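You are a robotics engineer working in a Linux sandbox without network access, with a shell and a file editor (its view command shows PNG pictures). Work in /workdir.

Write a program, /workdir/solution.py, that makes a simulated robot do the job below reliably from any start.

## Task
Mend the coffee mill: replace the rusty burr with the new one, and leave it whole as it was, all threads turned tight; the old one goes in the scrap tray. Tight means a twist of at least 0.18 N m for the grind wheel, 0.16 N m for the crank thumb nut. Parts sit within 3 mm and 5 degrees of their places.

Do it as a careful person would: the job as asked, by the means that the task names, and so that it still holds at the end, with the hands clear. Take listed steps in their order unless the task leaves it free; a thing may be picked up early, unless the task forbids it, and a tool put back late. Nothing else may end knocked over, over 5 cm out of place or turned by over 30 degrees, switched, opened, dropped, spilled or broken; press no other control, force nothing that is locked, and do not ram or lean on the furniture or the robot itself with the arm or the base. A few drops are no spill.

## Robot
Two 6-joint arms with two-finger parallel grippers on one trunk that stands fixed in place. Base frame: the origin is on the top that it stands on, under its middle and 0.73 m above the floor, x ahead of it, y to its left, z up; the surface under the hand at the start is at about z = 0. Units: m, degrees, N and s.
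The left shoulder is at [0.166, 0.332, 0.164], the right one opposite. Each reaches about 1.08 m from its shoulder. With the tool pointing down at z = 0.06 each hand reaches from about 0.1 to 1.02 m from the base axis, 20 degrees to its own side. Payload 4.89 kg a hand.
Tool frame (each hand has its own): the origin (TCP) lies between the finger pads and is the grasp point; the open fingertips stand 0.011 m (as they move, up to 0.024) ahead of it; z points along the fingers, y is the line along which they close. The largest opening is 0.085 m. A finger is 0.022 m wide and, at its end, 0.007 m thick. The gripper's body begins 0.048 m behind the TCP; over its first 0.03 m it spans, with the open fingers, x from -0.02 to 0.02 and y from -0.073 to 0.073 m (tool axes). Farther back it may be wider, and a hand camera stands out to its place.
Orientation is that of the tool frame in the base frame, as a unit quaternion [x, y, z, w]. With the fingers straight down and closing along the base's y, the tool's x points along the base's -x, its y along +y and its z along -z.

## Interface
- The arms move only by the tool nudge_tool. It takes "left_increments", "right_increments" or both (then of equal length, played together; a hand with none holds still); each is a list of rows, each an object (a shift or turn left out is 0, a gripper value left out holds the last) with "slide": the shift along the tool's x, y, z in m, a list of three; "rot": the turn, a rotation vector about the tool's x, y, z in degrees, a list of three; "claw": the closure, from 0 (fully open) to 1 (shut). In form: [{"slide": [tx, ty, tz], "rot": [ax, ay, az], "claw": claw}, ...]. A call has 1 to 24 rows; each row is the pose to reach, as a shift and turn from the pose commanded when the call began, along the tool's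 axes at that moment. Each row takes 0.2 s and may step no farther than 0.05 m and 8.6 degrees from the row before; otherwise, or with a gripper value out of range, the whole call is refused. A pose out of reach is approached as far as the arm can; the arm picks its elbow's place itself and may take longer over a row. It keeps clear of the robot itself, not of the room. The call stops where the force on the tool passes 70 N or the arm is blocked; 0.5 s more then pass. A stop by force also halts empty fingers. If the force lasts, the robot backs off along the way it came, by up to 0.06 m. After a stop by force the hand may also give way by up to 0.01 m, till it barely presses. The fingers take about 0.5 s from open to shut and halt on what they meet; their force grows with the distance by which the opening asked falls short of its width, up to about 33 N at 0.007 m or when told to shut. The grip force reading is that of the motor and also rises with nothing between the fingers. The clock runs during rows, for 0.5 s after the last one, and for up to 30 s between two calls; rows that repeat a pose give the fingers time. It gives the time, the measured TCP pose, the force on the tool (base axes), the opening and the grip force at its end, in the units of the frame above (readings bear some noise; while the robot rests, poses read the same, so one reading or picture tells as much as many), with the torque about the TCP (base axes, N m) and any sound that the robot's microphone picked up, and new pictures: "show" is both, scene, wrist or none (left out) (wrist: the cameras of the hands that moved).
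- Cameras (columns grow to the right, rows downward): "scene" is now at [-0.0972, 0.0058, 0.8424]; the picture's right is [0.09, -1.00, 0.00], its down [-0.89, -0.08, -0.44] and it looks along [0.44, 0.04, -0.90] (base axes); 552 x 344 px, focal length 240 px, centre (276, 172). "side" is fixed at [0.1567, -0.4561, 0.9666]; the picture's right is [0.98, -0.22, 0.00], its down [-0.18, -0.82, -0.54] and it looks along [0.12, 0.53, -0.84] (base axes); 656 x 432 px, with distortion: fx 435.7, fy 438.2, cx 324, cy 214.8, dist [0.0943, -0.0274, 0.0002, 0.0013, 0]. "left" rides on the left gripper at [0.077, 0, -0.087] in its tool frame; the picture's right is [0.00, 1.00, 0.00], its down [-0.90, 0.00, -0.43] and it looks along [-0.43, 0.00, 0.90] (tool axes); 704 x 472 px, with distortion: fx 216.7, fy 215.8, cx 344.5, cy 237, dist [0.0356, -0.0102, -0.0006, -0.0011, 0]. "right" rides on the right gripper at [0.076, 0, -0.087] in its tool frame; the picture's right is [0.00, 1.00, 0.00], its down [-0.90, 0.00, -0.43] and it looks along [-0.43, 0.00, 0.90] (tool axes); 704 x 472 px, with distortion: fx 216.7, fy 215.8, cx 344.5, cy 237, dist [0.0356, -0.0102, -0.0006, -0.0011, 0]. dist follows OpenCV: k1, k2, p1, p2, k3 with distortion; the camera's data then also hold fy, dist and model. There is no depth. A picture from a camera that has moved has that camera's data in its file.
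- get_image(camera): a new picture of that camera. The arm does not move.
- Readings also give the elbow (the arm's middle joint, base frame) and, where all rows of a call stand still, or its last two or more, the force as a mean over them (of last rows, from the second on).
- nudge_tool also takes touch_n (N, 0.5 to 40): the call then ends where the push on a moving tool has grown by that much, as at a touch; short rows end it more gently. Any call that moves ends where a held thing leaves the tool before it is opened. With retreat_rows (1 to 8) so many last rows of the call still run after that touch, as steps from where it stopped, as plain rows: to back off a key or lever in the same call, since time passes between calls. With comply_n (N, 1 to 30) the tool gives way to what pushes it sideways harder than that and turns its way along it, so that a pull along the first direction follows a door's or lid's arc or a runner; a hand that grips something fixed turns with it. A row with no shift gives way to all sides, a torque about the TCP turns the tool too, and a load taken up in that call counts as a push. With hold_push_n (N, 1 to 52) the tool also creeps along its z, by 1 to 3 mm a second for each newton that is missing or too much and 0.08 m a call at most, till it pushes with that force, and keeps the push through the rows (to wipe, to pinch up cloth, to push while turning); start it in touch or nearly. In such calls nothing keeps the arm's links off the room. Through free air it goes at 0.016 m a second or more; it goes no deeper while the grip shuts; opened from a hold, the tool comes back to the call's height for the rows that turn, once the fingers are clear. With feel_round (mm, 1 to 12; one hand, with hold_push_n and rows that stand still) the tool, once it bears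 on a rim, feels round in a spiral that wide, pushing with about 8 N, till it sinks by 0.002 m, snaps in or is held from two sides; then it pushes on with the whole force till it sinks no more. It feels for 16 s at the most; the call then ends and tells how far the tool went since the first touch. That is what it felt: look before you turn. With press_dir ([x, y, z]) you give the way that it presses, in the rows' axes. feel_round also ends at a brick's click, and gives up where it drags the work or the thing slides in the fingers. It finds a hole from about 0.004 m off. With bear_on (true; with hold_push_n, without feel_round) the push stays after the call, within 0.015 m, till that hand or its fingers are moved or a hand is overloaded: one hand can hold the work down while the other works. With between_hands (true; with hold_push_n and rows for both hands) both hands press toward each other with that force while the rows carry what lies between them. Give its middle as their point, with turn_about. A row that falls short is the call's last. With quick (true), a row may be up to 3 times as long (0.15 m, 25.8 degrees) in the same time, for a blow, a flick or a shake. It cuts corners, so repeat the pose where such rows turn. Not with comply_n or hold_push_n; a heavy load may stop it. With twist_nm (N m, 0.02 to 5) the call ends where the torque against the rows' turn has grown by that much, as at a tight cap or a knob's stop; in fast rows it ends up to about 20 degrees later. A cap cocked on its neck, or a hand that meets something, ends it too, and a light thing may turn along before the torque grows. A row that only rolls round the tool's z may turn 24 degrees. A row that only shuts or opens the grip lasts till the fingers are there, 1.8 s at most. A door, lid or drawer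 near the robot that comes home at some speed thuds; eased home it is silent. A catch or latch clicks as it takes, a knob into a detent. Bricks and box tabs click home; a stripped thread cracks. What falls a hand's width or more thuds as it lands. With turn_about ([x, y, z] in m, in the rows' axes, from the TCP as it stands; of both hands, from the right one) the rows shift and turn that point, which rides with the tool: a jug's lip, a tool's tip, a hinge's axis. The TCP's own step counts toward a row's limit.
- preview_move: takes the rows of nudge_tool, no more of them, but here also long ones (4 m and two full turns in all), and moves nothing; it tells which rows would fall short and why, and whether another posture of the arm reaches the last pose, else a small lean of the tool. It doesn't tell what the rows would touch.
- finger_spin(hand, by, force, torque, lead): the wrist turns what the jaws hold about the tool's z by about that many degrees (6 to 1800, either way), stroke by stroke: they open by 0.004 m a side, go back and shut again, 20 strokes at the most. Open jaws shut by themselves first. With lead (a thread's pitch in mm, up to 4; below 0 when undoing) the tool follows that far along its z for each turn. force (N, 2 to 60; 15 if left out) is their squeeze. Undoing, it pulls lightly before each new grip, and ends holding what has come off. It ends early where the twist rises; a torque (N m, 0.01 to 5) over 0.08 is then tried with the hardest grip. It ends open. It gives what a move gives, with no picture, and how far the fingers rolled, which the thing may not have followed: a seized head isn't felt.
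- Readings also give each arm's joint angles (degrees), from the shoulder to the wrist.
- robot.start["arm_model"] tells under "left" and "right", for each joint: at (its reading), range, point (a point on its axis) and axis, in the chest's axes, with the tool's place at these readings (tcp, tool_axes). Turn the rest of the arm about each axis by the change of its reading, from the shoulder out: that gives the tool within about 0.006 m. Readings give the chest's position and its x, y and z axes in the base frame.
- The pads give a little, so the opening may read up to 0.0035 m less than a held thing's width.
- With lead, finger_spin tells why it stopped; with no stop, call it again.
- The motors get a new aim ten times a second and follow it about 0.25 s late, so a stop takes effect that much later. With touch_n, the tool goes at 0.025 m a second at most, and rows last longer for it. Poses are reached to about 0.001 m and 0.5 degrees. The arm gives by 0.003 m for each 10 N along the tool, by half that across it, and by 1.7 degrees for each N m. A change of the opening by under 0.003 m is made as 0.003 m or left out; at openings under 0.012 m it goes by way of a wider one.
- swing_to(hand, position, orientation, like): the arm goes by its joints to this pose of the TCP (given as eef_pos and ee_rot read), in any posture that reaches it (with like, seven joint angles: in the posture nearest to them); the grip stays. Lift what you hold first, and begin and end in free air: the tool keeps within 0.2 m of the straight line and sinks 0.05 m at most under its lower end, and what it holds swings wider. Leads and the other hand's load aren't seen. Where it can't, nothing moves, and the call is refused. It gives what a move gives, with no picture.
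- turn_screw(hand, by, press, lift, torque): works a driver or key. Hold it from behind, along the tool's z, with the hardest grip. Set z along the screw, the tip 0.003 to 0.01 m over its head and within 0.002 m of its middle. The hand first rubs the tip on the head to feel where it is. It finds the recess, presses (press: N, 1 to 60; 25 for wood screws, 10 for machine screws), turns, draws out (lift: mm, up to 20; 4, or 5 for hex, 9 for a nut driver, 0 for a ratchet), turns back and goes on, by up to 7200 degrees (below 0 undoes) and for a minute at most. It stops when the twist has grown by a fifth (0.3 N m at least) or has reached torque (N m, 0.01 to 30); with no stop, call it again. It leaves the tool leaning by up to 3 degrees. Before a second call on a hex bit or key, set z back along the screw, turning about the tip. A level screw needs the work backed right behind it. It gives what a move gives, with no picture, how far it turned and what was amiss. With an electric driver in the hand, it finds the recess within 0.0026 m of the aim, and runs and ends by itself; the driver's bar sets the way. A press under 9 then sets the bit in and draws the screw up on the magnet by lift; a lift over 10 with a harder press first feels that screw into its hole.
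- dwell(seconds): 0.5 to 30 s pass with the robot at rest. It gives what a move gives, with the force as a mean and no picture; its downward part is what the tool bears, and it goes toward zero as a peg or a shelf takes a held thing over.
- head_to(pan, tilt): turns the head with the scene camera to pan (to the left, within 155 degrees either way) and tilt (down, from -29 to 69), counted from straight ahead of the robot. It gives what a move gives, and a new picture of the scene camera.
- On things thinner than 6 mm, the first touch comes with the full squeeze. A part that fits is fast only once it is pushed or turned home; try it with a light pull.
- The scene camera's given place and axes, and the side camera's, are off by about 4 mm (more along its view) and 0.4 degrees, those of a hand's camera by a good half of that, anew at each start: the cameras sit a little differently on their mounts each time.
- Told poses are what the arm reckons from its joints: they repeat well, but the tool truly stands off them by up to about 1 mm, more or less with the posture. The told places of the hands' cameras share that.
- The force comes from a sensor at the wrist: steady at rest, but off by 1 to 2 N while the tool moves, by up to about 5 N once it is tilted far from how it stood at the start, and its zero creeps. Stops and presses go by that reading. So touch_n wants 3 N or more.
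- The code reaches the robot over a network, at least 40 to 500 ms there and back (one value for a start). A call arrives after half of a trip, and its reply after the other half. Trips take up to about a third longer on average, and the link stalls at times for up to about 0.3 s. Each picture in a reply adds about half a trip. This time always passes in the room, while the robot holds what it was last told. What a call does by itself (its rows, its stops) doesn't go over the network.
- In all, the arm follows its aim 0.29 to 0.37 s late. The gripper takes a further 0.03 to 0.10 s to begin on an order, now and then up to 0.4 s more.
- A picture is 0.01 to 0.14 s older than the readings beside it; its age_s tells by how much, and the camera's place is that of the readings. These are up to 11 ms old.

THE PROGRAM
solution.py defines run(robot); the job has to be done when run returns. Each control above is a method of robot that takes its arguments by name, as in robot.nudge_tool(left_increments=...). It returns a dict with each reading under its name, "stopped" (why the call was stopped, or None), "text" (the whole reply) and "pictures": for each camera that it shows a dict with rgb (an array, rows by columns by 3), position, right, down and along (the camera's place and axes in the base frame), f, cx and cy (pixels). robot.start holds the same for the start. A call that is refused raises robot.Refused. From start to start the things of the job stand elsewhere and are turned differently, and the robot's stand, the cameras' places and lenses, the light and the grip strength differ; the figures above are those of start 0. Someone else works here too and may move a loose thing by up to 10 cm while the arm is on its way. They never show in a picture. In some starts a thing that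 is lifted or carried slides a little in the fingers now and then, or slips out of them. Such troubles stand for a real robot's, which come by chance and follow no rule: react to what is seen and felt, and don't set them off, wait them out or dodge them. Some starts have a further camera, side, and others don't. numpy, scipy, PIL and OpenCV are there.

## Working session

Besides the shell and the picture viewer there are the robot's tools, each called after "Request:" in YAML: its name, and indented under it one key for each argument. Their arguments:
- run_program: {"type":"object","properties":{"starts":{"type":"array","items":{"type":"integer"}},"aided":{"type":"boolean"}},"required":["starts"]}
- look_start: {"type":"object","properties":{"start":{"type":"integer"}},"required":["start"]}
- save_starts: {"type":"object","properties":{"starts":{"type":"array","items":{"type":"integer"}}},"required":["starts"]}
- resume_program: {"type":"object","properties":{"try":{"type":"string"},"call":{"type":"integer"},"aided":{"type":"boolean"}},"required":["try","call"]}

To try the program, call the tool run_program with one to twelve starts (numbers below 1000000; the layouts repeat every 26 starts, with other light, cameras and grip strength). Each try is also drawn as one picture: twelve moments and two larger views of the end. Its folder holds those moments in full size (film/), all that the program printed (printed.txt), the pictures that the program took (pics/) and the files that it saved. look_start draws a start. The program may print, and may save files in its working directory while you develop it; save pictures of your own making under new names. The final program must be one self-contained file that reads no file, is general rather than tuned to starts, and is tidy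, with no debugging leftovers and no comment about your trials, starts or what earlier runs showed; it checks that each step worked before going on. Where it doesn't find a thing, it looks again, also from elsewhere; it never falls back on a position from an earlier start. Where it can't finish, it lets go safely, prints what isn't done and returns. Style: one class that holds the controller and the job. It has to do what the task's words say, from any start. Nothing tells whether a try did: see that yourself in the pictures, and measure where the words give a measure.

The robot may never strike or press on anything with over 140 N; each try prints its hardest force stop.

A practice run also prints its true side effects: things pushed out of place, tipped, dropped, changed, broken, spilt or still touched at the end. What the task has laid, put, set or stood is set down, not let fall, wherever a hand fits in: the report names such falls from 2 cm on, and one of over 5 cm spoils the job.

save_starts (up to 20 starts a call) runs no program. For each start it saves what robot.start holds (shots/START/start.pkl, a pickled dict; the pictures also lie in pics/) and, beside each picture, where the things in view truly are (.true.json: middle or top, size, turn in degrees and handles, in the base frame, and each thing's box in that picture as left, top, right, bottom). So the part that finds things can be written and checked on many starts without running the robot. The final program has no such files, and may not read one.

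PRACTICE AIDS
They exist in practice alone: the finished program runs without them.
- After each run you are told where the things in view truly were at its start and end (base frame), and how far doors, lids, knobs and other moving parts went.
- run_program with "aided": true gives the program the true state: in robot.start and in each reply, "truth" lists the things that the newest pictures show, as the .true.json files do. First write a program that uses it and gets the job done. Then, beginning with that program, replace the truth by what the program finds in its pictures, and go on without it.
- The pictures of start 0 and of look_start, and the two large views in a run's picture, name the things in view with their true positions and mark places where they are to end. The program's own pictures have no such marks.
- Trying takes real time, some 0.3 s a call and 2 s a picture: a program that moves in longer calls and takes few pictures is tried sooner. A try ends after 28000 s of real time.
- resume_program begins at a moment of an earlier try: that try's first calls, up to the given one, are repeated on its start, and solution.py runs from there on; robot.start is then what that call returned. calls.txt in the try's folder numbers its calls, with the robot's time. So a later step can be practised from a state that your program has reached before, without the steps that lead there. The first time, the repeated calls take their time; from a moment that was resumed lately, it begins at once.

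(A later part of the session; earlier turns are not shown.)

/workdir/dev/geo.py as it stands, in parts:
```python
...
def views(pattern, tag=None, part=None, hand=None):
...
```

View /tmp/a.png

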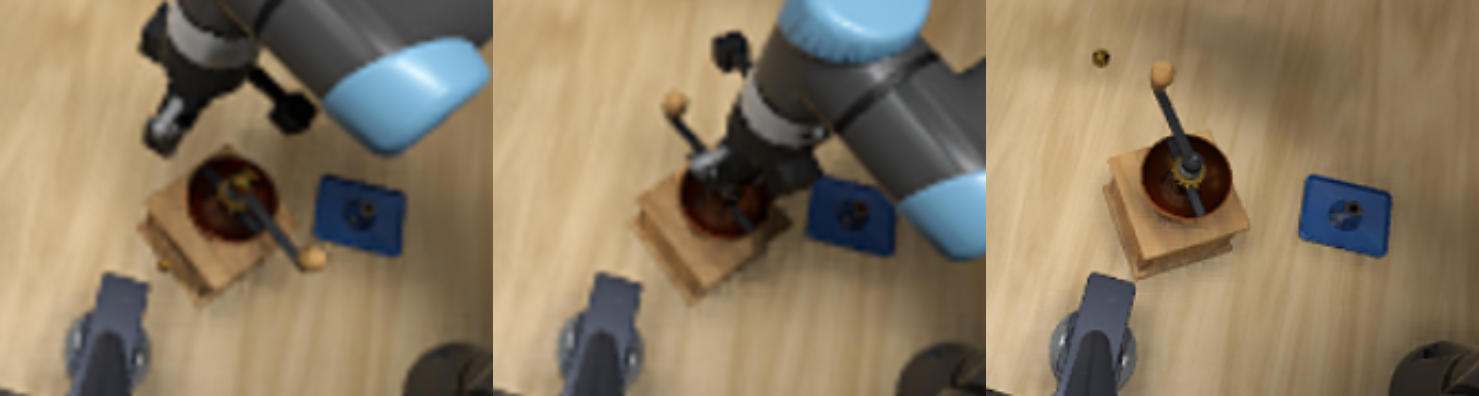

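```bash
cd /workdir; cat runs/036_start143/printed.txt; grep -n "set_down hopper" runs/036_start143/calls.log; awk '/hopper.*<(inspect|find)|inspect hopper|found hopper|MOVED/' runs/036_start143/calls.log | cut -c1-170 | head -70
```

```text
73 mill err [2.3 0.6] yaw -0.2 top crank / crank
139 LOST wheel at [ 0.241 -0.145  0.25 ] in ['set_down', 'lay_aside']
141 mill err [2.4 0.2] yaw -0.8 top wheel / wheel
165 mill err [2.4 0.8] yaw -0.2 top hopper / hopper
182 mill err [2.  0.5] yaw -0.5 top rusty burr / rusty burr
218 LOST rusty burr at [ 0.229 -0.108  0.268] in ['travel', 'find_scrap_tray']
280 LOST new burr at [ 0.253 -0.171  0.276] in ['fit', 'install']
303 found new burr at [ 0.273 -0.285] err [2.4 0.6] yaw 0.0 floor 0.000/0.000 tilt 0/0 calls 16
329 MOVED mill hopper [0.588, -0.429, 0.03] 165.0 -> [0.611, -0.472, 0.03] 166.0 tilt 0
334 MOVED mill hopper [0.611, -0.472, 0.03] 166.0 -> [0.622, -0.492, 0.03] 166.0 tilt 0
386 found hopper at [ 0.622 -0.493] err [ 0.2 -1.5] yaw -0.0 floor 0.000/0.000 tilt 0/0 calls 61
395 LOST hopper at [ 0.606 -0.44   0.172] in ['fit', 'install']
446 found hopper at [ 0.613 -0.457] err [ 1.  -1.6] yaw 1.3 floor 0.000/0.000 tilt 0/0 calls 45
467 mill err [2.2 0.5] yaw -0.2 top hopper / hopper
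579 LOST crank at [ 0.233 -0.149  0.259] in ['fit', 'install']
606 found crank at [ 0.339 -0.227] err [2.9 0.3] yaw 0.0 floor 0.000/-0.008 tilt 75/75 calls 22
611 pinch crank [ 296 -249   33  101    0  -15] w26 -> True
613 set_down crank [ 447 -461   60 -114    0   60] tilt 0
655 mill err [ 2.3 -0.1] yaw 0.2 top crank / crank
The mill is mended and the rusty burr is in the scrap tray.
171:# set_down hopper [ 590 -430   91  -16    0    0] tilt 0
327 t601 hopper travel<look_down<inspect r [0.6672 -0.4314 0.2528] F[-0.4 0.5 0.2] M[-0.1 -0.03 0.01] w59.6 j -14 15 -13 
328 t603 hopper travel<look_down<inspect r [0.667 -0.4318 0.113] F[-0.2 0.4 0.8] M[-0.08 -0.01 0] w59.6 j -14 22 -13 
# MOVED mill hopper [0.588, -0.429, 0.03] 165.0 -> [0.611, -0.472, 0.03] 166.0 tilt 0
331 t605 hopper travel<inspect<find r [0.6666 -0.4315 0.2533] F[-0.7 1 0] M[-0.18 -0.1 -0.01] w59.6 j -14 15 -13 
332 t606 hopper travel<inspect<find r [0.666 -0.5021 0.2526] F[-0.9 1.5 -0.2] M[-0.25 -0.1 0] w59.6 j -20 15 -19 
333 t608 hopper travel<inspect<find r [0.6657 -0.5022 0.113] F[0.6 0.3 0.6] M[-0.05 0.11 0.01] w59.6 j -20 22 -19 
# MOVED mill hopper [0.611, -0.472, 0.03] 166.0 -> [0.622, -0.492, 0.03] 166.0 tilt 0
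336 t612 hopper travel<look_down<inspect r [0.6662 -0.5018 0.2534] F[0.5 -0.1 -0.9] M[-0.02 0.08 -0.02] w59.6 j -20 15 -19 
337 t615 hopper travel<look_down<inspect r [0.6514 -0.5103 0.253] F[0.2 0.6 0.2] M[-0.13 0.04 0] w59.6 j -22 14 27 
338 t617 hopper travel<look_down<inspect r [0.651 -0.5101 0.1128] F[0.1 0.2 0.1] M[-0.04 0.04 0.01] w59.6 j -22 21 27 
341 t619 hopper travel<inspect<find r [0.6511 -0.5098 0.2531] F[-0.1 0 0] M[-0.04 0 -0.02] w59.6 j -22 14 27 
342 t621 hopper travel<inspect<find r [0.5989 -0.5561 0.1126] F[0.7 0.2 1.1] M[-0.05 0.11 0] w59.6 j -28 16 20 
# inspect hopper [ 0.59 -0.43] 0.000 share 0.46/26 c0.60 c0.32 0.22/65 c0.38 c0.38 -> None
345 t624 hopper travel<look_down<find r [0.5989 -0.5563 0.1337] F[0.3 0.5 -0.2] M[-0.09 0.05 -0.02] w59.6 j -28 14 20 
346 t626 hopper travel<look_down<find r [0.6671 -0.4314 0.2599] F[-0.1 -0.5 0.1] M[0.05 -0.01 -0.01] w59.6 j -14 15 -13 
349 t629 hopper travel<look_down<inspect r [0.6379 -0.4448 0.2533] F[0.2 0 0.4] M[-0.01 0.02 0] w59.6 j -16 11 -96 
350 t632 hopper travel<look_down<inspect r [0.6377 -0.4442 0.1131] F[0.4 1.6 -0.2] M[-0.24 0.06 0] w59.6 j -16 18 -96 
353 t634 hopper travel<inspect<find r [0.6373 -0.4449 0.2533] F[0.2 0.4 -0.3] M[-0.08 0.04 -0.02] w59.6 j -16 11 -96 
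354 t636 hopper travel<inspect<find r [0.5687 -0.432 0.1127] F[-0.5 0.4 0.6] M[-0.07 -0.06 -0.01] w59.6 j -17 10 -97 
# inspect hopper [ 0.624 -0.521] 0.000 share 0.35/0 c0.61 c0.52 -> None
357 t639 hopper travel<look_down<inspect r [0.5689 -0.4321 0.1246] F[-0.1 0.2 -0.5] M[-0.06 -0.01 -0.01] w59.6 j -17 9 -97 
358 t643 hopper travel<look_down<inspect r [0.2713 -0.0862 0.2888] F[0.1 1 -0.6] M[-0.18 0.03 0] w59.6 j 38 -16 -20 
361 t645 hopper travel<inspect<find r [0.2126 -0.0484 0.2888] F[0.3 -0.3 -0.2] M[0.02 0.05 0] w59.6 j 48 -15 -10 
364 t647 hopper travel<inspect<find r [0.3307 -0.1231 0.2889] F[0 0.6 0.1] M[-0.14 0.02 -0.01] w59.6 j 28 -15 -30 
# inspect hopper [ 0.231 -0.15 ] 0.102 share 0.00/130 0.00/130 0.00/130 0.00/130 0.00/130 c0.00 c0.00 c0.00 -> None
367 t670 hopper travel<look_down<find r [0.5266 -0.4568 0.2626] F[0 0.5 0.3] M[-0.1 0.01 0] w59.6 j -21 -5 -17 
368 t671 hopper travel<look_down<find r [0.5265 -0.4565 0.2606] F[0.4 0.9 0.1] M[-0.16 0.06 -0.01] w59.6 j -21 -5 -17 
371 t675 hopper travel<look_down<find r [0.4508 -0.1224 0.3] F[0.3 0.2 -0.2] M[-0.04 0.04 0.02] w59.6 j 22 -2 -68 
372 t676 hopper travel<look_down<find r [0.4506 -0.1227 0.2597] F[-0.1 0.6 0.7] M[-0.1 -0.01 0.01] w59.6 j 21 -1 -68 
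375 t677 hopper travel<look_down<find r [0.451 -0.1226 0.2804] F[0 -1 0.3] M[0.1 0 -0.01] w59.6 j 21 -2 -68 
376 t680 hopper travel<look_down<find r [0.4398 -0.1003 0.2601] F[-0.6 0.5 0.5] M[-0.08 -0.08 -0.01] w59.6 j 24 -0 -16 
379 t685 hopper travel<look_down<inspect r [0.638 -0.5392 0.2537] F[0.2 0.6 0.3] M[-0.12 0.04 -0.01] w59.6 j -25 12 50 
380 t686 hopper travel<look_down<inspect r [0.6361 -0.5736 0.2535] F[0.2 0.3 0.2] M[-0.07 0.04 -0.02] w59.6 j -28 13 55 
381 t688 hopper travel<look_down<inspect r [0.6363 -0.5729 0.1135] F[0.7 0.7 0.3] M[-0.14 0.09 0] w59.6 j -28 20 55 
384 t690 hopper travel<inspect<find r [0.6361 -0.5729 0.2532] F[0 0.1 -0.1] M[-0.04 0.01 0] w59.6 j -28 13 55 
385 t692 hopper travel<inspect<find r [0.5671 -0.5824 0.1127] F[0.3 0.1 -0.2] M[-0.04 0.04 -0.01] w59.6 j -32 13 50 
# inspect hopper [ 0.626 -0.497] 0.000 share 0.77/0 c0.52 c0.56 -> [ 0.622 -0.493]
# found hopper at [ 0.622 -0.493] err [ 0.2 -1.5] yaw -0.0 floor 0.000/0.000 tilt 0/0 calls 61
403 t720 hopper travel<look_down<find r [0.6835 -0.4427 0.3405] F[-0.2 0.2 0.6] M[-0.08 -0.02 -0.01] w60.0 j -14 16 -12 
404 t722 hopper travel<look_down<find r [0.6832 -0.4431 0.2604] F[-0.6 -0.1 0.6] M[-0.02 -0.07 0.01] w60.0 j -14 17 -12 
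407 t724 hopper travel<look_down<inspect r [0.6828 -0.4427 0.3411] F[-0.5 0.3 0.7] M[-0.07 -0.07 -0.02] w60.0 j -14 16 -12 
408 t726 hopper travel<look_down<inspect r [0.6441 -0.5503 0.2528] F[0 1.5 0.9] M[-0.23 0.01 -0.01] w60.0 j -26 14 40 
409 t728 hopper travel<look_down<inspect r [0.6437 -0.5503 0.1127] F[0.4 0.6 0] M[-0.12 0.06 -0.01] w60.0 j -26 21 41 
412 t730 hopper travel<inspect<find r [0.6433 -0.55 0.2535] F[0.1 0.7 -0.4] M[-0.13 0.01 -0.04] w60.0 j -26 13 41 
413 t732 hopper travel<inspect<find r [0.5795 -0.5781 0.1124] F[-0.2 0.5 -0.1] M[-0.09 -0.03 -0.01] w60.0 j -31 14 35 
# inspect hopper [ 0.612 -0.48 ] 0.000 share 0.32/0 c0.57 c0.50 -> None
416 t735 hopper travel<look_down<inspect r [0.5796 -0.578 0.1221] F[0.7 0.5 -0.1] M[-0.11 0.09 -0.01] w60.0 j -31 13 35 
417 t740 hopper travel<look_down<inspect r [0.3008 -0.094 0.2876] F[0.1 -0.2 -0.1] M[0.02 0.03 0] w60.0 j 34 -14 -16 
418 t742 hopper travel<look_down<inspect r [0.2727 -0.0839 0.2876] F[-0.1 -0.2 0] M[0 -0.02 -0.02] w60.0 j 38 -16 -20 
421 t743 hopper travel<inspect<find r [0.2136 -0.0469 0.2873] F[0.4 0.2 0.9] M[-0.04 0.05 -0.02] w60.0 j 48 -15 -9 
424 t745 hopper travel<inspect<find r [0.3318 -0.122 0.2874] F[0.3 1 0.9] M[-0.17 0.06 0] w60.0 j 28 -15 -29 
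# inspect hopper [ 0.231 -0.15 ] 0.102 share 0.00/130 0.00/130 0.00/130 0.00/130 0.00/130 c0.00 c0.00 c0.00 -> None
427 t770 hopper travel<look_down<find r [0.5272 -0.4559 0.2622] F[0.5 0.9 0.1] M[-0.17 0.1 0] w60.0 j -21 -4 -17 
428 t771 hopper travel<look_down<find r [0.5264 -0.4557 0.2604] F[0.5 0.5 0.4] M[-0.1 0.09 -0.01] w60.0 j -21 -4 -16 
431 t775 hopper travel<look_down<find r [0.4502 -0.123 0.2998] F[-0.2 -0.3 0.2] M[0.02 -0.03 0] w60.0 j 22 -2 -68 
432 t776 hopper travel<look_down<find r [0.4506 -0.1232 0.2598] F[0.6 0.2 0.6] M[-0.05 0.12 0.01] w60.0 j 21 -1 -68 
435 t778 hopper travel<look_down<find r [0.4504 -0.1232 0.2801] F[0.1 0.4 0.4] M[-0.1 0.02 -0.01] w60.0 j 21 -2 -68 
436 t780 hopper travel<look_down<find r [0.4396 -0.1005 0.2594] F[0.1 0.3 0.8] M[-0.07 0.03 -0.01] w60.0 j 24 -1 -16 
439 t785 hopper travel<look_down<inspect r [0.6365 -0.4898 0.253] F[0.1 0.3 0.2] M[-0.08 0.01 -0.01] w60.0 j -20 11 50 
440 t786 hopper travel<look_down<inspect r [0.6376 -0.5216 0.2531] F[0 0.7 0] M[-0.13 0.02 -0.01] w60.0 j -23 12 54 
441 t788 hopper travel<look_down<inspect r [0.6374 -0.5218 0.1128] F[-0.4 -0.2 0.9] M[-0.02 -0.04 0] w60.0 j -23 19 54 
444 t790 hopper travel<inspect<find r [0.6375 -0.5217 0.2532] F[0.4 0.8 0.3] M[-0.15 0.06 -0.01] w60.0 j -23 12 55 
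445 t792 hopper travel<inspect<find r [0.5698 -0.5365 0.1125] F[-0.2 -0.2 0.2] M[-0.01 -0.02 0] w60.0 j -28 12 50 
# inspect hopper [ 0.621 -0.447] 0.000 share 0.65/0 c0.54 c0.56 -> [ 0.613 -0.457]
# found hopper at [ 0.613 -0.457] err [ 1.  -1.6] yaw 1.3 floor 0.000/0.000 tilt 0/0 calls 45
```

```bash
cd /workdir; cat runs/036_start145/printed.txt | cut -c1-220; python - <<'E'
import json
last=None
for l in open('/workdir/runs/036_start145/views.jsonl'):
    v=json.loads(l)
    s=[(t['name'],t['centre'],t['tilt']) for t in v['truth'] if t['name'] in('grind wheel','mill hopper')]
    if len(s)==2 and s!=last: print(v['n'],v['tag'],s); last=s
E
```

```text
99 LOST collar at [0.264 0.065 0.111] in ['set_down', 'lay_aside']
116 found collar at [0.242 0.028] err [-0.2 -0.9] yaw -0.6 floor 0.000/0.000 tilt 0/180 calls 14
171 LOST hopper at [ 0.281 -0.116  0.296] in ['set_down', 'lay_aside']
181 LOST hopper at [ 0.23  -0.085  0.191] in ['lift_off', 'take_off']
240 LOST rusty burr at [ 0.276 -0.038  0.268] in ['travel', 'find_scrap_tray']
262 LOST rusty burr at [0.39  0.489 0.2  ] in ['scrap_rusty_burr']
332 LOST new burr at [ 0.245 -0.108  0.276] in ['fit', 'install']
355 found new burr at [ 0.302 -0.162] err [0.5 0.1] yaw 0.0 floor 0.000/-0.015 tilt 111/111 calls 16
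360 pinch new burr [ 307 -181   30   92   14   -5] w21 -> True
362 set_down new burr [453 -76  69 -63   0  65] tilt 42
421 LOST hopper at [ 0.43  -0.33   0.101] in ['pick_up', 'install']
452 LOST hopper at [ 0.378 -0.218  0.116] in ['fit', 'install']
521 LOST wheel at [ 0.232 -0.08   0.258] in ['fit', 'install']
549 NOT FOUND wheel (true ([0.236, -0.069, 0.132], 80)) calls 23
564 MOVED grind wheel [0.236, -0.069, 0.132] 161.0 -> [0.425, -0.313, 0.029] -160.0 tilt 80
587 found wheel at [ 0.245 -0.057] err [-179.9  255.8] yaw 0.0 floor 0.082/0.005 tilt 90/80 calls 23
597 found wheel at [ 0.245 -0.057] err [-179.9  255.6] yaw 0.0 floor 0.084/0.005 tilt 90/80 calls 10
606 found wheel at [ 0.24  -0.063] err [-184.7  250.3] yaw 0.0 floor 0.080/0.005 tilt 88/80 calls 9
640 found wheel at [ 0.245 -0.057] err [-180.1  255.9] yaw 0.0 floor 0.081/0.005 tilt 90/80 calls 34
673 MOVED grind wheel [0.425, -0.313, 0.029] -160.0 -> [0.236, -0.068, 0.132] 164.0 tilt 80
695 found wheel at [ 0.287 -0.061] err [51.1  7.5] yaw 0.0 floor 0.079/0.108 tilt 88/80 calls 20
705 found wheel at [ 0.285 -0.059] err [48.6  8.6] yaw 0.0 floor 0.075/0.108 tilt 87/80 calls 10
715 found wheel at [ 0.288 -0.062] err [51.8  5.5] yaw 0.0 floor 0.079/0.108 tilt 87/80 calls 10
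725 found wheel at [ 0.284 -0.059] err [48.1  9.3] yaw 0.0 floor 0.077/0.108 tilt 88/80 calls 10
735 found wheel at [ 0.285 -0.059] err [48.8  8.8] yaw 0.0 floor 0.080/0.108 tilt 87/80 calls 10
756 found wheel at [ 0.646 -0.119] err [409.9 -51.3] yaw 0.0 floor 0.000/0.108 tilt 90/80 calls 21
770 found wheel at [ 0.603 -0.116] err [366.7 -47.8] yaw 0.0 floor 0.066/0.108 tilt 92/80 calls 14
777 found wheel at [ 0.594 -0.119] err [358.3 -50.8] yaw 0.0 floor 0.073/0.108 tilt 94/80 calls 7
784 found wheel at [ 0.606 -0.116] err [369.7 -48.2] yaw 0.0 floor 0.074/0.108 tilt 86/80 calls 7
790 found wheel at [ 0.607 -0.115] err [370.7 -47.1] yaw 0.0 floor 0.075/0.108 tilt 85/80 calls 6
Stopped because the wheel does not go on. Not done: put the wheel on; put the collar on; put the crank on; put the thumb nut on.
5 survey [('mill hopper', [0.23, -0.087, 0.133], 0), ('grind wheel', [0.23, -0.087, 0.168], 0)]
161 measure_mill [('mill hopper', [0.23, -0.087, 0.133], 0), ('grind wheel', [0.291, 0.11, 0.005], 0)]
174 measure_mill [('mill hopper', [0.23, -0.086, 0.133], 0), ('grind wheel', [0.291, 0.11, 0.005], 0)]
185 measure_mill [('mill hopper', [0.231, -0.085, 0.133], 0), ('grind wheel', [0.291, 0.11, 0.005], 0)]
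204 measure_mill [('mill hopper', [0.43, -0.33, 0.03], 0), ('grind wheel', [0.291, 0.11, 0.005], 0)]
425 find [('mill hopper', [0.426, -0.332, 0.03], 0), ('grind wheel', [0.291, 0.11, 0.005], 0)]
456 measure_mill [('mill hopper', [0.408, -0.277, 0.03], 0), ('grind wheel', [0.291, 0.11, 0.005], 0)]
498 measure_mill [('mill hopper', [0.23, -0.086, 0.133], 0), ('grind wheel', [0.291, 0.11, 0.005], 0)]
526 measure_mill [('mill hopper', [0.23, -0.086, 0.133], 0), ('grind wheel', [0.236, -0.069, 0.132], 80)]
564 measure_mill [('mill hopper', [0.43, -0.33, 0.03], 0), ('grind wheel', [0.425, -0.313, 0.029], 80)]
673 measure_mill [('mill hopper', [0.23, -0.085, 0.133], 0), ('grind wheel', [0.236, -0.068, 0.132], 80)]
```

```bash
cd /workdir; for d in runs/*; do if [ -f $d/solution.py ] && ! grep -q "class Dropper" $d/solution.py; then grep -h "MOVED\|LOST" $d/printed.txt | sed "s|^|${d#runs/} |" | cut -c1-150; fi; done | tail -70
```

```text
017_start125 MOVED 350  near collar coffee mill leaflet [0.623, -0.058, 0.133] -98.0 -> [0.602, -0.04, 0.133] -102.0 0
021_start116 266 MOVED mill hopper [0.438, -0.33, 0.03] 173.0 -> [0.393, -0.315, 0.03] 175.0 tilt 0
021_start116 269 MOVED mill hopper [0.393, -0.315, 0.03] 175.0 -> [0.365, -0.306, 0.03] 176.0 tilt 0
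026_start130 234 MOVED coffee mill body [0.274, 0.166, 0.102] -110.0 -> [0.278, 0.178, 0.109] -110.0 tilt 6
026_start130 254 MOVED coffee mill body [0.278, 0.178, 0.109] -110.0 -> [0.284, 0.192, 0.102] -104.0 tilt 0
026_start130 286 MOVED coffee mill body [0.284, 0.192, 0.102] -104.0 -> [0.294, 0.207, 0.102] -103.0 tilt 0
026_start130 337 MOVED coffee mill body [0.293, 0.207, 0.102] -103.0 -> [0.307, 0.216, 0.102] -102.0 tilt 0
026_start131 232 MOVED coffee mill body [0.285, 0.179, 0.102] -112.0 -> [0.29, 0.19, 0.109] -112.0 tilt 6
026_start131 252 MOVED coffee mill body [0.29, 0.19, 0.109] -112.0 -> [0.299, 0.205, 0.102] -115.0 tilt 0
028_start133 160 LOST hopper at [ 0.441 -0.371  0.3  ] in ['set_down', 'lay_aside']
028_start134 404 LOST crank at [ 0.486 -0.426  0.165] in ['fit', 'install']
028_start134 440 LOST crank at [ 0.414 -0.502  0.086] in ['set_down', 'lay_aside']
028_start134 443 MOVED mill crank [0.457, -0.404, 0.013] 178.0 -> [0.39, -0.437, 0.013] -55.0 tilt 75
028_start134 478 MOVED mill crank [0.39, -0.437, 0.013] -55.0 -> [0.388, -0.46, 0.023] -78.0 tilt 0
028_start139 65 LOST thumb nut at [ 0.331 -0.158  0.26 ] in ['set_down', 'lay_aside']
028_start139 99 MOVED mill crank [0.35, -0.205, 0.2] -68.0 -> [0.287, -0.181, 0.2] -154.0 tilt 4
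028_start140 138 LOST wheel at [ 0.278 -0.17   0.238] in ['lift_off', 'take_off']
028_start140 307 LOST new burr at [0.248 0.03  0.28 ] in ['set_down', 'lay_aside']
029_start135 105 MOVED mill crank [0.293, -0.127, 0.2] -72.0 -> [0.323, -0.103, 0.2] -25.0 tilt 4
029_start135 152 MOVED mill crank [0.321, -0.102, 0.2] -25.0 -> [0.325, -0.07, 0.2] 15.0 tilt 4
029_start135 198 MOVED mill crank [0.324, -0.07, 0.2] 15.0 -> [0.293, -0.036, 0.2] 71.0 tilt 4
029_start135 244 MOVED mill crank [0.292, -0.037, 0.2] 71.0 -> [0.251, -0.041, 0.2] 121.0 tilt 4
029_start135 257 MOVED coffee mill body [0.277, -0.085, 0.102] 121.0 -> [0.297, -0.032, 0.102] 153.0 tilt 0
029_start135 257 MOVED mill hopper [0.277, -0.085, 0.133] 121.0 -> [0.297, -0.032, 0.133] 153.0 tilt 0
029_start135 257 MOVED lock collar [0.277, -0.085, 0.177] 122.0 -> [0.297, -0.032, 0.177] 153.0 tilt 0
029_start135 257 MOVED mill crank [0.251, -0.041, 0.2] 121.0 -> [0.252, -0.009, 0.2] 153.0 tilt 4
029_start135 257 MOVED grind wheel [0.277, -0.085, 0.168] 122.0 -> [0.297, -0.032, 0.168] 154.0 tilt 0
029_start135 257 MOVED rusty burr [0.277, -0.085, 0.119] 121.0 -> [0.298, -0.032, 0.119] 152.0 tilt 0
029_start141 105 MOVED mill crank [0.197, -0.137, 0.2] -80.0 -> [0.219, -0.129, 0.2] -54.0 tilt 4
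029_start141 114 MOVED coffee mill body [0.189, -0.088, 0.102] -54.0 -> [0.181, -0.084, 0.102] -51.0 tilt 0
029_start141 114 MOVED mill hopper [0.189, -0.088, 0.133] -54.0 -> [0.181, -0.084, 0.133] -51.0 tilt 0
029_start141 114 MOVED lock collar [0.189, -0.088, 0.177] -53.0 -> [0.181, -0.084, 0.177] -51.0 tilt 0
029_start141 114 MOVED grind wheel [0.189, -0.088, 0.168] -53.0 -> [0.181, -0.084, 0.168] -51.0 tilt 0
029_start141 114 MOVED rusty burr [0.19, -0.088, 0.119] -54.0 -> [0.181, -0.084, 0.119] -55.0 tilt 0
029_start141 152 MOVED mill crank [0.214, -0.123, 0.201] -51.0 -> [0.235, -0.072, 0.2] 16.0 tilt 4
029_start141 199 MOVED mill crank [0.23, -0.072, 0.201] 17.0 -> [0.191, -0.037, 0.2] 83.0 tilt 4
029_start141 208 MOVED coffee mill body [0.185, -0.088, 0.102] 83.0 -> [0.18, -0.095, 0.102] 86.0 tilt 0
029_start141 208 MOVED mill hopper [0.185, -0.088, 0.133] 83.0 -> [0.18, -0.095, 0.133] 86.0 tilt 0
029_start141 208 MOVED lock collar [0.185, -0.088, 0.177] 83.0 -> [0.18, -0.095, 0.177] 86.0 tilt 0
029_start141 208 MOVED mill crank [0.191, -0.037, 0.2] 83.0 -> [0.184, -0.044, 0.201] 85.0 tilt 4
029_start141 208 MOVED grind wheel [0.185, -0.088, 0.168] 83.0 -> [0.18, -0.095, 0.168] 86.0 tilt 0
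029_start141 208 MOVED rusty burr [0.185, -0.088, 0.119] 79.0 -> [0.18, -0.095, 0.119] 81.0 tilt 0
029_start141 246 MOVED mill crank [0.184, -0.044, 0.201] 85.0 -> [0.138, -0.07, 0.2] 150.0 tilt 4
030_start135 125 MOVED mill crank [0.293, -0.127, 0.2] -71.0 -> [0.41, -0.27, 0.023] -178.0 tilt 0
030_start135 139 MOVED lock collar [0.277, -0.079, 0.177] -71.0 -> [0.439, -0.35, 0.005] -99.0 tilt 0
035_start60 39 MOVED coffee mill body [0.236, 0.041, 0.064] 161.0 -> [0.228, 0.017, 0.102] 162.0 tilt 0
035_start60 39 MOVED lock collar [0.211, -0.029, 0.063] 160.0 -> [0.228, 0.017, 0.176] 167.0 tilt 0
035_start60 39 MOVED mill crank [0.156, -0.038, 0.059] 160.0 -> [0.18, 0.029, 0.203] 167.0 tilt 0
035_start60 39 MOVED grind wheel [0.214, -0.02, 0.063] 161.0 -> [0.228, 0.017, 0.168] 165.0 tilt 0
035_start60 39 MOVED crank thumb nut [0.203, -0.052, 0.063] 160.0 -> [0.228, 0.017, 0.201] 179.0 tilt 0
035_start8 39 MOVED coffee mill body [0.294, -0.084, 0.062] -178.0 -> [0.288, -0.013, 0.102] 179.0 tilt 0
035_start8 39 MOVED mill hopper [0.295, -0.114, 0.053] -178.0 -> [0.288, -0.014, 0.133] 179.0 tilt 0
035_start8 39 MOVED lock collar [0.296, -0.156, 0.043] 180.0 -> [0.288, -0.013, 0.176] -179.0 tilt 0
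035_start8 39 MOVED mill crank [0.247, -0.182, 0.032] -179.0 -> [0.238, -0.012, 0.203] 178.0 tilt 0
035_start8 39 MOVED grind wheel [0.296, -0.147, 0.045] -180.0 -> [0.288, -0.013, 0.168] 179.0 tilt 0
035_start8 39 MOVED crank thumb nut [0.297, -0.18, 0.036] 179.0 -> [0.288, -0.013, 0.201] -170.0 tilt 0
```

```bash
cd /workdir; sed -n 52,100p runs/029_start135/calls.log | cut -c1-135; echo; head -30 runs/030_start135/calls.log | cut -c1-135; head -20 runs/030_start135/printed.txt
```

```text
59 t121 thumb nut roll<unscrew<take_off r [0.2769 -0.0789 0.2251] F[0 -0.7 -0.6] M[0.11 -0.01 0] w22.9 j 38 -13 -166 
60 t123 thumb nut unscrew<take_off r [0.2769 -0.0792 0.2315] F[0.7 -0.2 -1.2] M[0.03 0.11 0] w22.9 j 38 -13 -166 
61 t124 thumb nut lower<lift_off<take_off r [0.2766 -0.0791 0.2385] F[-0.6 -0.4 -1.1] M[0.05 -0.07 -0.02] w22.9 j 38 -13 -166 
62 t125 thumb nut lower<trial r [0.2767 -0.0791 0.2383] F[-0.5 -0.3 -1.3] M[0.03 -0.05 -0.01] w22.9 j 38 -13 -166 
63 t126 thumb nut jaws<let_go<trial r [0.2767 -0.0791 0.2383] F[-0.6 -0.4 -0.8] M[0.05 -0.07 -0.01] w36.7 j 38 -13 -166 
64 t127 thumb nut let_go<trial r [0.2767 -0.0791 0.268] F[-0.2 0.2 -0.6] M[-0.03 -0.02 0] w37.3 j 38 -14 -166 
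66 t134 thumb nut travel<view_mill<measure_mill r [0.3186 -0.014 0.2605] F[0 -0.9 -0.8] M[0.12 0.01 0.03] w59.9 j 41 -3 -16 
# mill err [-0.2  0.3] yaw 0.5 top thumb nut / thumb nut
68 t139 thumb nut travel<take<trial r [0.2836 -0.0682 0.2443] F[0 0.3 -0.4] M[-0.06 -0.01 0.01] w38.0 j 39 -12 137 
69 t140 thumb nut travel<take<trial r [0.2772 -0.0787 0.241] F[0.9 0.2 -0.9] M[-0.05 0.16 0.02] w38.0 j 38 -14 166 
70 t142 thumb nut take<trial r [0.2769 -0.0785 0.2192] F[0.3 -0.4 -0.2] M[0.04 0.05 0.02] w38.0 j 38 -12 166 
71 t144 thumb nut jaws<take<trial r [0.277 -0.0786 0.2194] F[0.5 -0.5 0.5] M[0.02 -0.02 0.04] w23.6 j 38 -13 166 
72 t145 thumb nut trial r [0.277 -0.0786 0.2194] F[0.1 -0.4 -0.3] M[0.04 -0.04 0.04] w23.6 j 38 -13 166 stopped in row 2 (right hand): 
73 t146 thumb nut trial r [0.277 -0.0786 0.2194] F[0 0.2 -0.2] M[-0.06 -0.02 0.04] w23.6 j 38 -13 166 
74 t147 thumb nut roll<trial r [0.277 -0.0786 0.219] F[0.3 -0.7 -0.5] M[0.11 0 0.03] w22.9 j 38 -13 158 stopped in row 3 (right hand): 
75 t148 thumb nut trial r [0.277 -0.0786 0.219] F[0 -1.2 -0.5] M[0.15 0.03 0.02] w22.9 j 38 -13 158 stopped in row 3 (right hand): the 
76 t149 thumb nut trial r [0.277 -0.0786 0.219] F[0.4 -0.9 -0.5] M[0.13 0.04 0.01] w22.9 j 38 -13 158 
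77 t150 thumb nut roll<trial r [0.2769 -0.0787 0.2189] F[0.2 -0.7 -0.1] M[0 0.05 0.03] w23.2 j 38 -13 152 stopped in row 3 (right hand)
78 t151 thumb nut trial r [0.2769 -0.0787 0.2189] F[0.1 -0.3 0.1] M[-0.01 0.05 0.03] w23.2 j 38 -13 152 stopped in row 3 (right hand): 
79 t152 thumb nut trial r [0.2769 -0.0787 0.2189] F[0.6 0 0] M[-0.01 0.08 0.03] w23.2 j 38 -13 152 
80 t153 thumb nut roll<trial r [0.2769 -0.0788 0.2188] F[0.7 -0.2 -0.3] M[0.01 0.06 0.04] w23.2 j 38 -13 146 stopped in row 3 (right ha
81 t155 thumb nut trial r [0.2769 -0.0788 0.2188] F[0.4 -0.4 -0.3] M[0.02 0.07 0.01] w23.2 j 38 -13 146 stopped in row 3 (right hand): 
82 t156 thumb nut trial r [0.2769 -0.0788 0.2188] F[0.7 -0.4 -0.2] M[0.03 0.07 -0.01] w23.2 j 38 -13 147 
83 t157 thumb nut roll<trial r [0.2768 -0.0789 0.2188] F[-0.2 0.1 -0.8] M[-0.02 0 0.04] w23.2 j 38 -13 141 stopped in row 3 (right hand
84 t158 thumb nut trial r [0.2768 -0.0789 0.2188] F[-0.2 -0.1 -0.7] M[0 -0.02 0.02] w23.2 j 38 -13 141 stopped in row 2 (right hand): t
85 t159 thumb nut trial r [0.2768 -0.0788 0.2188] F[0.1 -0.1 -0.8] M[0.01 0 0.01] w23.2 j 38 -13 141 
86 t160 thumb nut roll<trial r [0.2768 -0.0789 0.2187] F[0.2 -0.5 0] M[0.04 -0.01 0.04] w23.2 j 38 -13 138 stopped in row 3 (right hand
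87 t161 thumb nut trial r [0.2768 -0.0789 0.2187] F[-0.4 -0.5 -0.3] M[0.02 -0.01 0.03] w23.2 j 38 -13 138 stopped in row 3 (right hand)
88 t162 thumb nut trial r [0.2768 -0.0789 0.2187] F[-0.2 0 -0.3] M[0 -0.02 0.01] w23.2 j 38 -13 138 
89 t163 thumb nut roll<trial r [0.2768 -0.0791 0.2185] F[0 -0.1 -0.5] M[0 0.01 0.02] w23.2 j 38 -13 132 stopped in row 3 (right hand): 
90 t165 thumb nut trial r [0.2768 -0.0791 0.2185] F[0.1 -0.3 -0.6] M[0.01 0.05 -0.01] w23.2 j 38 -13 132 stopped in row 3 (right hand):
91 t166 thumb nut trial r [0.2768 -0.0791 0.2185] F[0 0 -0.3] M[0 0 -0.02] w23.2 j 38 -13 132 
92 t167 thumb nut roll<trial r [0.2767 -0.0792 0.2185] F[0.2 0 -0.6] M[0 0 0.02] w23.2 j 38 -13 127 stopped in row 3 (right hand): the 
93 t168 thumb nut trial r [0.2767 -0.0792 0.2185] F[0.2 -0.3 -0.6] M[0.02 0.03 0.01] w23.2 j 38 -13 127 stopped in row 2 (right hand): 
94 t169 thumb nut trial r [0.2767 -0.0792 0.2185] F[0.1 0.1 -0.6] M[-0.02 0.02 -0.01] w23.2 j 38 -13 127 
95 t170 thumb nut roll<trial r [0.2767 -0.0792 0.2184] F[0.9 -0.3 -0.5] M[0.03 0.09 0.01] w23.2 j 38 -13 123 stopped in row 3 (right ha
96 t171 thumb nut trial r [0.2767 -0.0792 0.2184] F[0.3 -0.4 -0.6] M[0 0.08 -0.01] w23.2 j 38 -12 123 stopped in row 3 (right hand): th
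97 t172 thumb nut trial r [0.2767 -0.0792 0.2184] F[0.5 -0.3 -0.2] M[0.02 0.08 -0.01] w23.2 j 38 -13 123 
98 t173 thumb nut roll<trial r [0.2767 -0.0793 0.2184] F[0.7 -0.1 -0.4] M[0.03 0.07 0.05] w23.2 j 38 -13 119 stopped in row 3 (right ha
99 t174 thumb nut trial r [0.2767 -0.0793 0.2184] F[0.3 -0.3 -0.5] M[0.03 0.07 0.04] w23.2 j 38 -13 119 stopped in row 3 (right hand): 
100 t175 thumb nut trial r [0.2767 -0.0793 0.2184] F[0.5 -0.2 -0.6] M[0.03 0.07 0.04] w23.2 j 38 -13 119 
101 t176 thumb nut roll<trial r [0.2767 -0.0794 0.2183] F[0.5 -0.1 -0.6] M[0.05 0.01 0.04] w23.2 j 38 -13 114 stopped in row 3 (right h
102 t177 thumb nut trial r [0.2767 -0.0794 0.2183] F[0 -0.5 -0.8] M[0.04 0.02 0.02] w23.2 j 38 -13 114 stopped in row 3 (right hand): t
103 t178 thumb nut trial r [0.2767 -0.0794 0.2183] F[0.1 -0.5 -0.7] M[0.05 0.03 -0.01] w23.2 j 38 -12 114 
104 t180 thumb nut roll<trial r [0.2768 -0.0794 0.2182] F[1.1 0.2 -0.2] M[0 0.09 0.01] w23.2 j 38 -12 110 stopped in row 3 (right hand)
# MOVED mill crank [0.293, -0.127, 0.2] -72.0 -> [0.323, -0.103, 0.2] -25.0 tilt 4
106 t181 thumb nut lower<lift_off<trial r [0.2758 -0.079 0.2189] F[-3.4 1.1 0.2] M[-0.07 0.09 -0.01] w23.2 j 38 -13 110 stopped in row 
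107 t182 thumb nut lower<lift_off<trial r [0.2771 -0.0789 0.2232] F[-0.9 -1.4 8.1] M[-0.06 0.16 0.03] w22.9 j 38 -13 110 stopped in row
108 t184 thumb nut lower<lift_off<trial r [0.2771 -0.0789 0.228] F[0 0.4 -1.3] M[-0.06 0.01 0.02] w22.9 j 38 -13 110 

1 t2  swing_left<prepare l [0.4523 0.5755 0.4195] F[-1.1 -0.2 0.2] M[0.03 -0.17 0] w85.1 j -40 -11 -0 
2 t5  swing_left<prepare l [-0.0254 0.8327 0.4203] F[-0.2 -0.1 0.2] M[0.01 -0.02 0] w85.1 j -120 -11 -0 
3 t6  travel<survey<prepare r [0.4976 -0.3399 0.3997] F[0 0.6 -0.1] M[-0.09 -0.03 0.02] w60.5 j -7 -9 -7 
5 t10  travel<survey<prepare r [0.4569 0.1202 0.3999] F[0.5 -0.4 -0.7] M[0.05 0.06 -0.01] w60.5 j 42 24 42 
7 t13  travel<survey<prepare r [0.3171 -0.0401 0.3999] F[-0.5 0.5 -0.8] M[-0.08 -0.06 0] w60.5 j 39 -7 39 
9 t16  travel<view_mill<calibrate r [0.3186 -0.0144 0.32] F[0.3 -0.2 -0.4] M[0.02 0.04 0.02] w60.5 j 41 -4 -16 
10 t17  travel<view_mill<calibrate r [0.3187 -0.015 0.2594] F[0.8 -0.3 -0.3] M[0.04 0.11 -0.01] w60.5 j 41 -3 -16 
12 t19  travel<calibrate<prepare r [0.319 -0.0149 0.3202] F[-0.7 -0.2 -0.7] M[0.03 -0.13 0] w60.5 j 41 -4 -16 
13 t20  travel<calibrate<prepare r [0.3197 -0.0137 0.3295] F[0.2 -0.5 -0.7] M[0.06 0.04 0] w60.5 j 41 -4 -16 
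15 t22  travel<calibrate<prepare r [0.3032 -0.0389 0.3202] F[-0.2 1.6 0] M[-0.17 0.01 0.11] w60.5 j 44 10 -12 
16 t23  travel<calibrate<prepare r [0.3034 -0.039 0.2597] F[-0.4 1.2 0.5] M[-0.08 -0.03 0.11] w60.5 j 44 11 -12 
18 t25  travel<calibrate<prepare r [0.3032 -0.0389 0.3207] F[-0.1 1 0.3] M[-0.08 0.02 0.08] w60.5 j 44 10 -12 
19 t29  travel<calibrate<prepare r [0.2779 -0.0783 0.3197] F[-0.3 0.3 -0.5] M[-0.05 -0.05 0.02] w60.5 j 38 -15 101 
20 t31  travel<calibrate<prepare r [0.2781 -0.0786 0.2595] F[0.4 0.6 -0.5] M[-0.1 0.06 0.01] w60.5 j 38 -14 100 
22 t32  travel<calibrate<prepare r [0.2779 -0.0788 0.3208] F[0 -0.2 -0.2] M[0.03 0 0.01] w60.5 j 38 -15 100 
23 t37  travel<calibrate<prepare r [0.2779 -0.0792 0.3202] F[-0.1 0 -0.8] M[-0.01 -0.02 0.01] w60.5 j 38 -15 -52 
24 t40  travel<calibrate<prepare r [0.2777 -0.0783 0.3204] F[0 0.3 -0.8] M[-0.05 0.01 -0.01] w60.5 j 38 -15 -139 
25 t42  travel<calibrate<prepare r [0.2779 -0.0783 0.2602] F[0.3 0.8 0] M[-0.13 0.04 0] w60.5 j 38 -14 -139 
# mount [ 0.3  1.2 -0.8  7.9  2.9  0.4]
27 t43  travel<view_mill<measure_mill r [0.2781 -0.0786 0.3208] F[0.2 -0.2 -0.9] M[0.02 0.03 0] w60.5 j 38 -15 -139 
28 t47  travel<view_mill<measure_mill r [0.3196 -0.0139 0.3206] F[-0.3 -0.2 -0.2] M[0 -0.05 0.03] w60.5 j 41 -4 -16 
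29 t48  travel<view_mill<measure_mill r [0.3195 -0.0138 0.2605] F[0.2 -0.6 -0.4] M[0.08 0.03 -0.01] w60.5 j 41 -2 -16 
# mill err [-0.2  0.2] yaw 0.5 top thumb nut / thumb nut
31 t54 thumb nut travel<take<take_off r [0.2832 -0.0685 0.2448] F[0.6 0.9 -0.9] M[-0.14 0.09 0.01] w38.3 j 39 -12 137 
32 t55 thumb nut travel<take<take_off r [0.2769 -0.079 0.2417] F[0.2 0.1 -0.3] M[-0.02 0.03 0] w38.3 j 38 -14 166 
33 t57 thumb nut take<take_off r [0.2769 -0.0789 0.2187] F[0.3 0 0.3] M[-0.01 0.03 0.01] w38.3 j 38 -13 166 
34 t58 thumb nut jaws<take<take_off r [0.2771 -0.0789 0.219] F[2.4 -0.3 -0.8] M[0.03 0.16 0.02] w23.9 j 38 -13 166 
35 t62 thumb nut roll<unscrew<take_off r [0.2773 -0.0791 0.2199] F[0.8 -0.6 -0.1] M[0.06 0.12 0] w23.9 j 38 -13 -166 
36 t63 thumb nut jaws<unscrew<take_off r [0.2773 -0.0791 0.2198] F[0.7 -0.2 -0.4] M[0.02 0.1 -0.01] w36.0 j 38 -13 -166 
37 t67 thumb nut roll<unscrew<take_off r [0.277 -0.0793 0.2196] F[0.7 -0.2 -0.7] M[0.02 0.09 -0.01] w36.0 j 38 -13 166 
thumb nut k0 z [0.199, 0.216] tilt 0 take True free False[97.0 z199 m-71.0] fwd r1 M0.05[-21.0 z199 m-71.0] back r1 M-0.01 f0[39.0 z199 m-71.0] back r1 M-0.03 f1[99.0 z204 m-71.0]
thumb nut k1 z [0.199, 0.216] tilt 0 take True free False[106.0 z199 m-71.0] Fz7 back M-0.04 f1[109.0 z207 m-71.0]
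125 MOVED mill crank [0.293, -0.127, 0.2] -71.0 -> [0.41, -0.27, 0.023] -178.0 tilt 0
139 MOVED lock collar [0.277, -0.079, 0.177] -71.0 -> [0.439, -0.35, 0.005] -99.0 tilt 0
wheel k0 z [0.172, 0.181] tilt 0 take True free False[97.0 z172 m-71.0] fwd r1 M0.04[-23.0 z172 m-71.0] back r1 M-0.03 f0[37.0 z172 m-71.0] back r1 M0.00 f1[98.0 z178 m-71.0]
wheel k1 z [0.172, 0.181] tilt 0 take True free False[105.0 z172 m-71.0] Fz10 back M-0.10 f1[110.0 z181 m-67.0]
```

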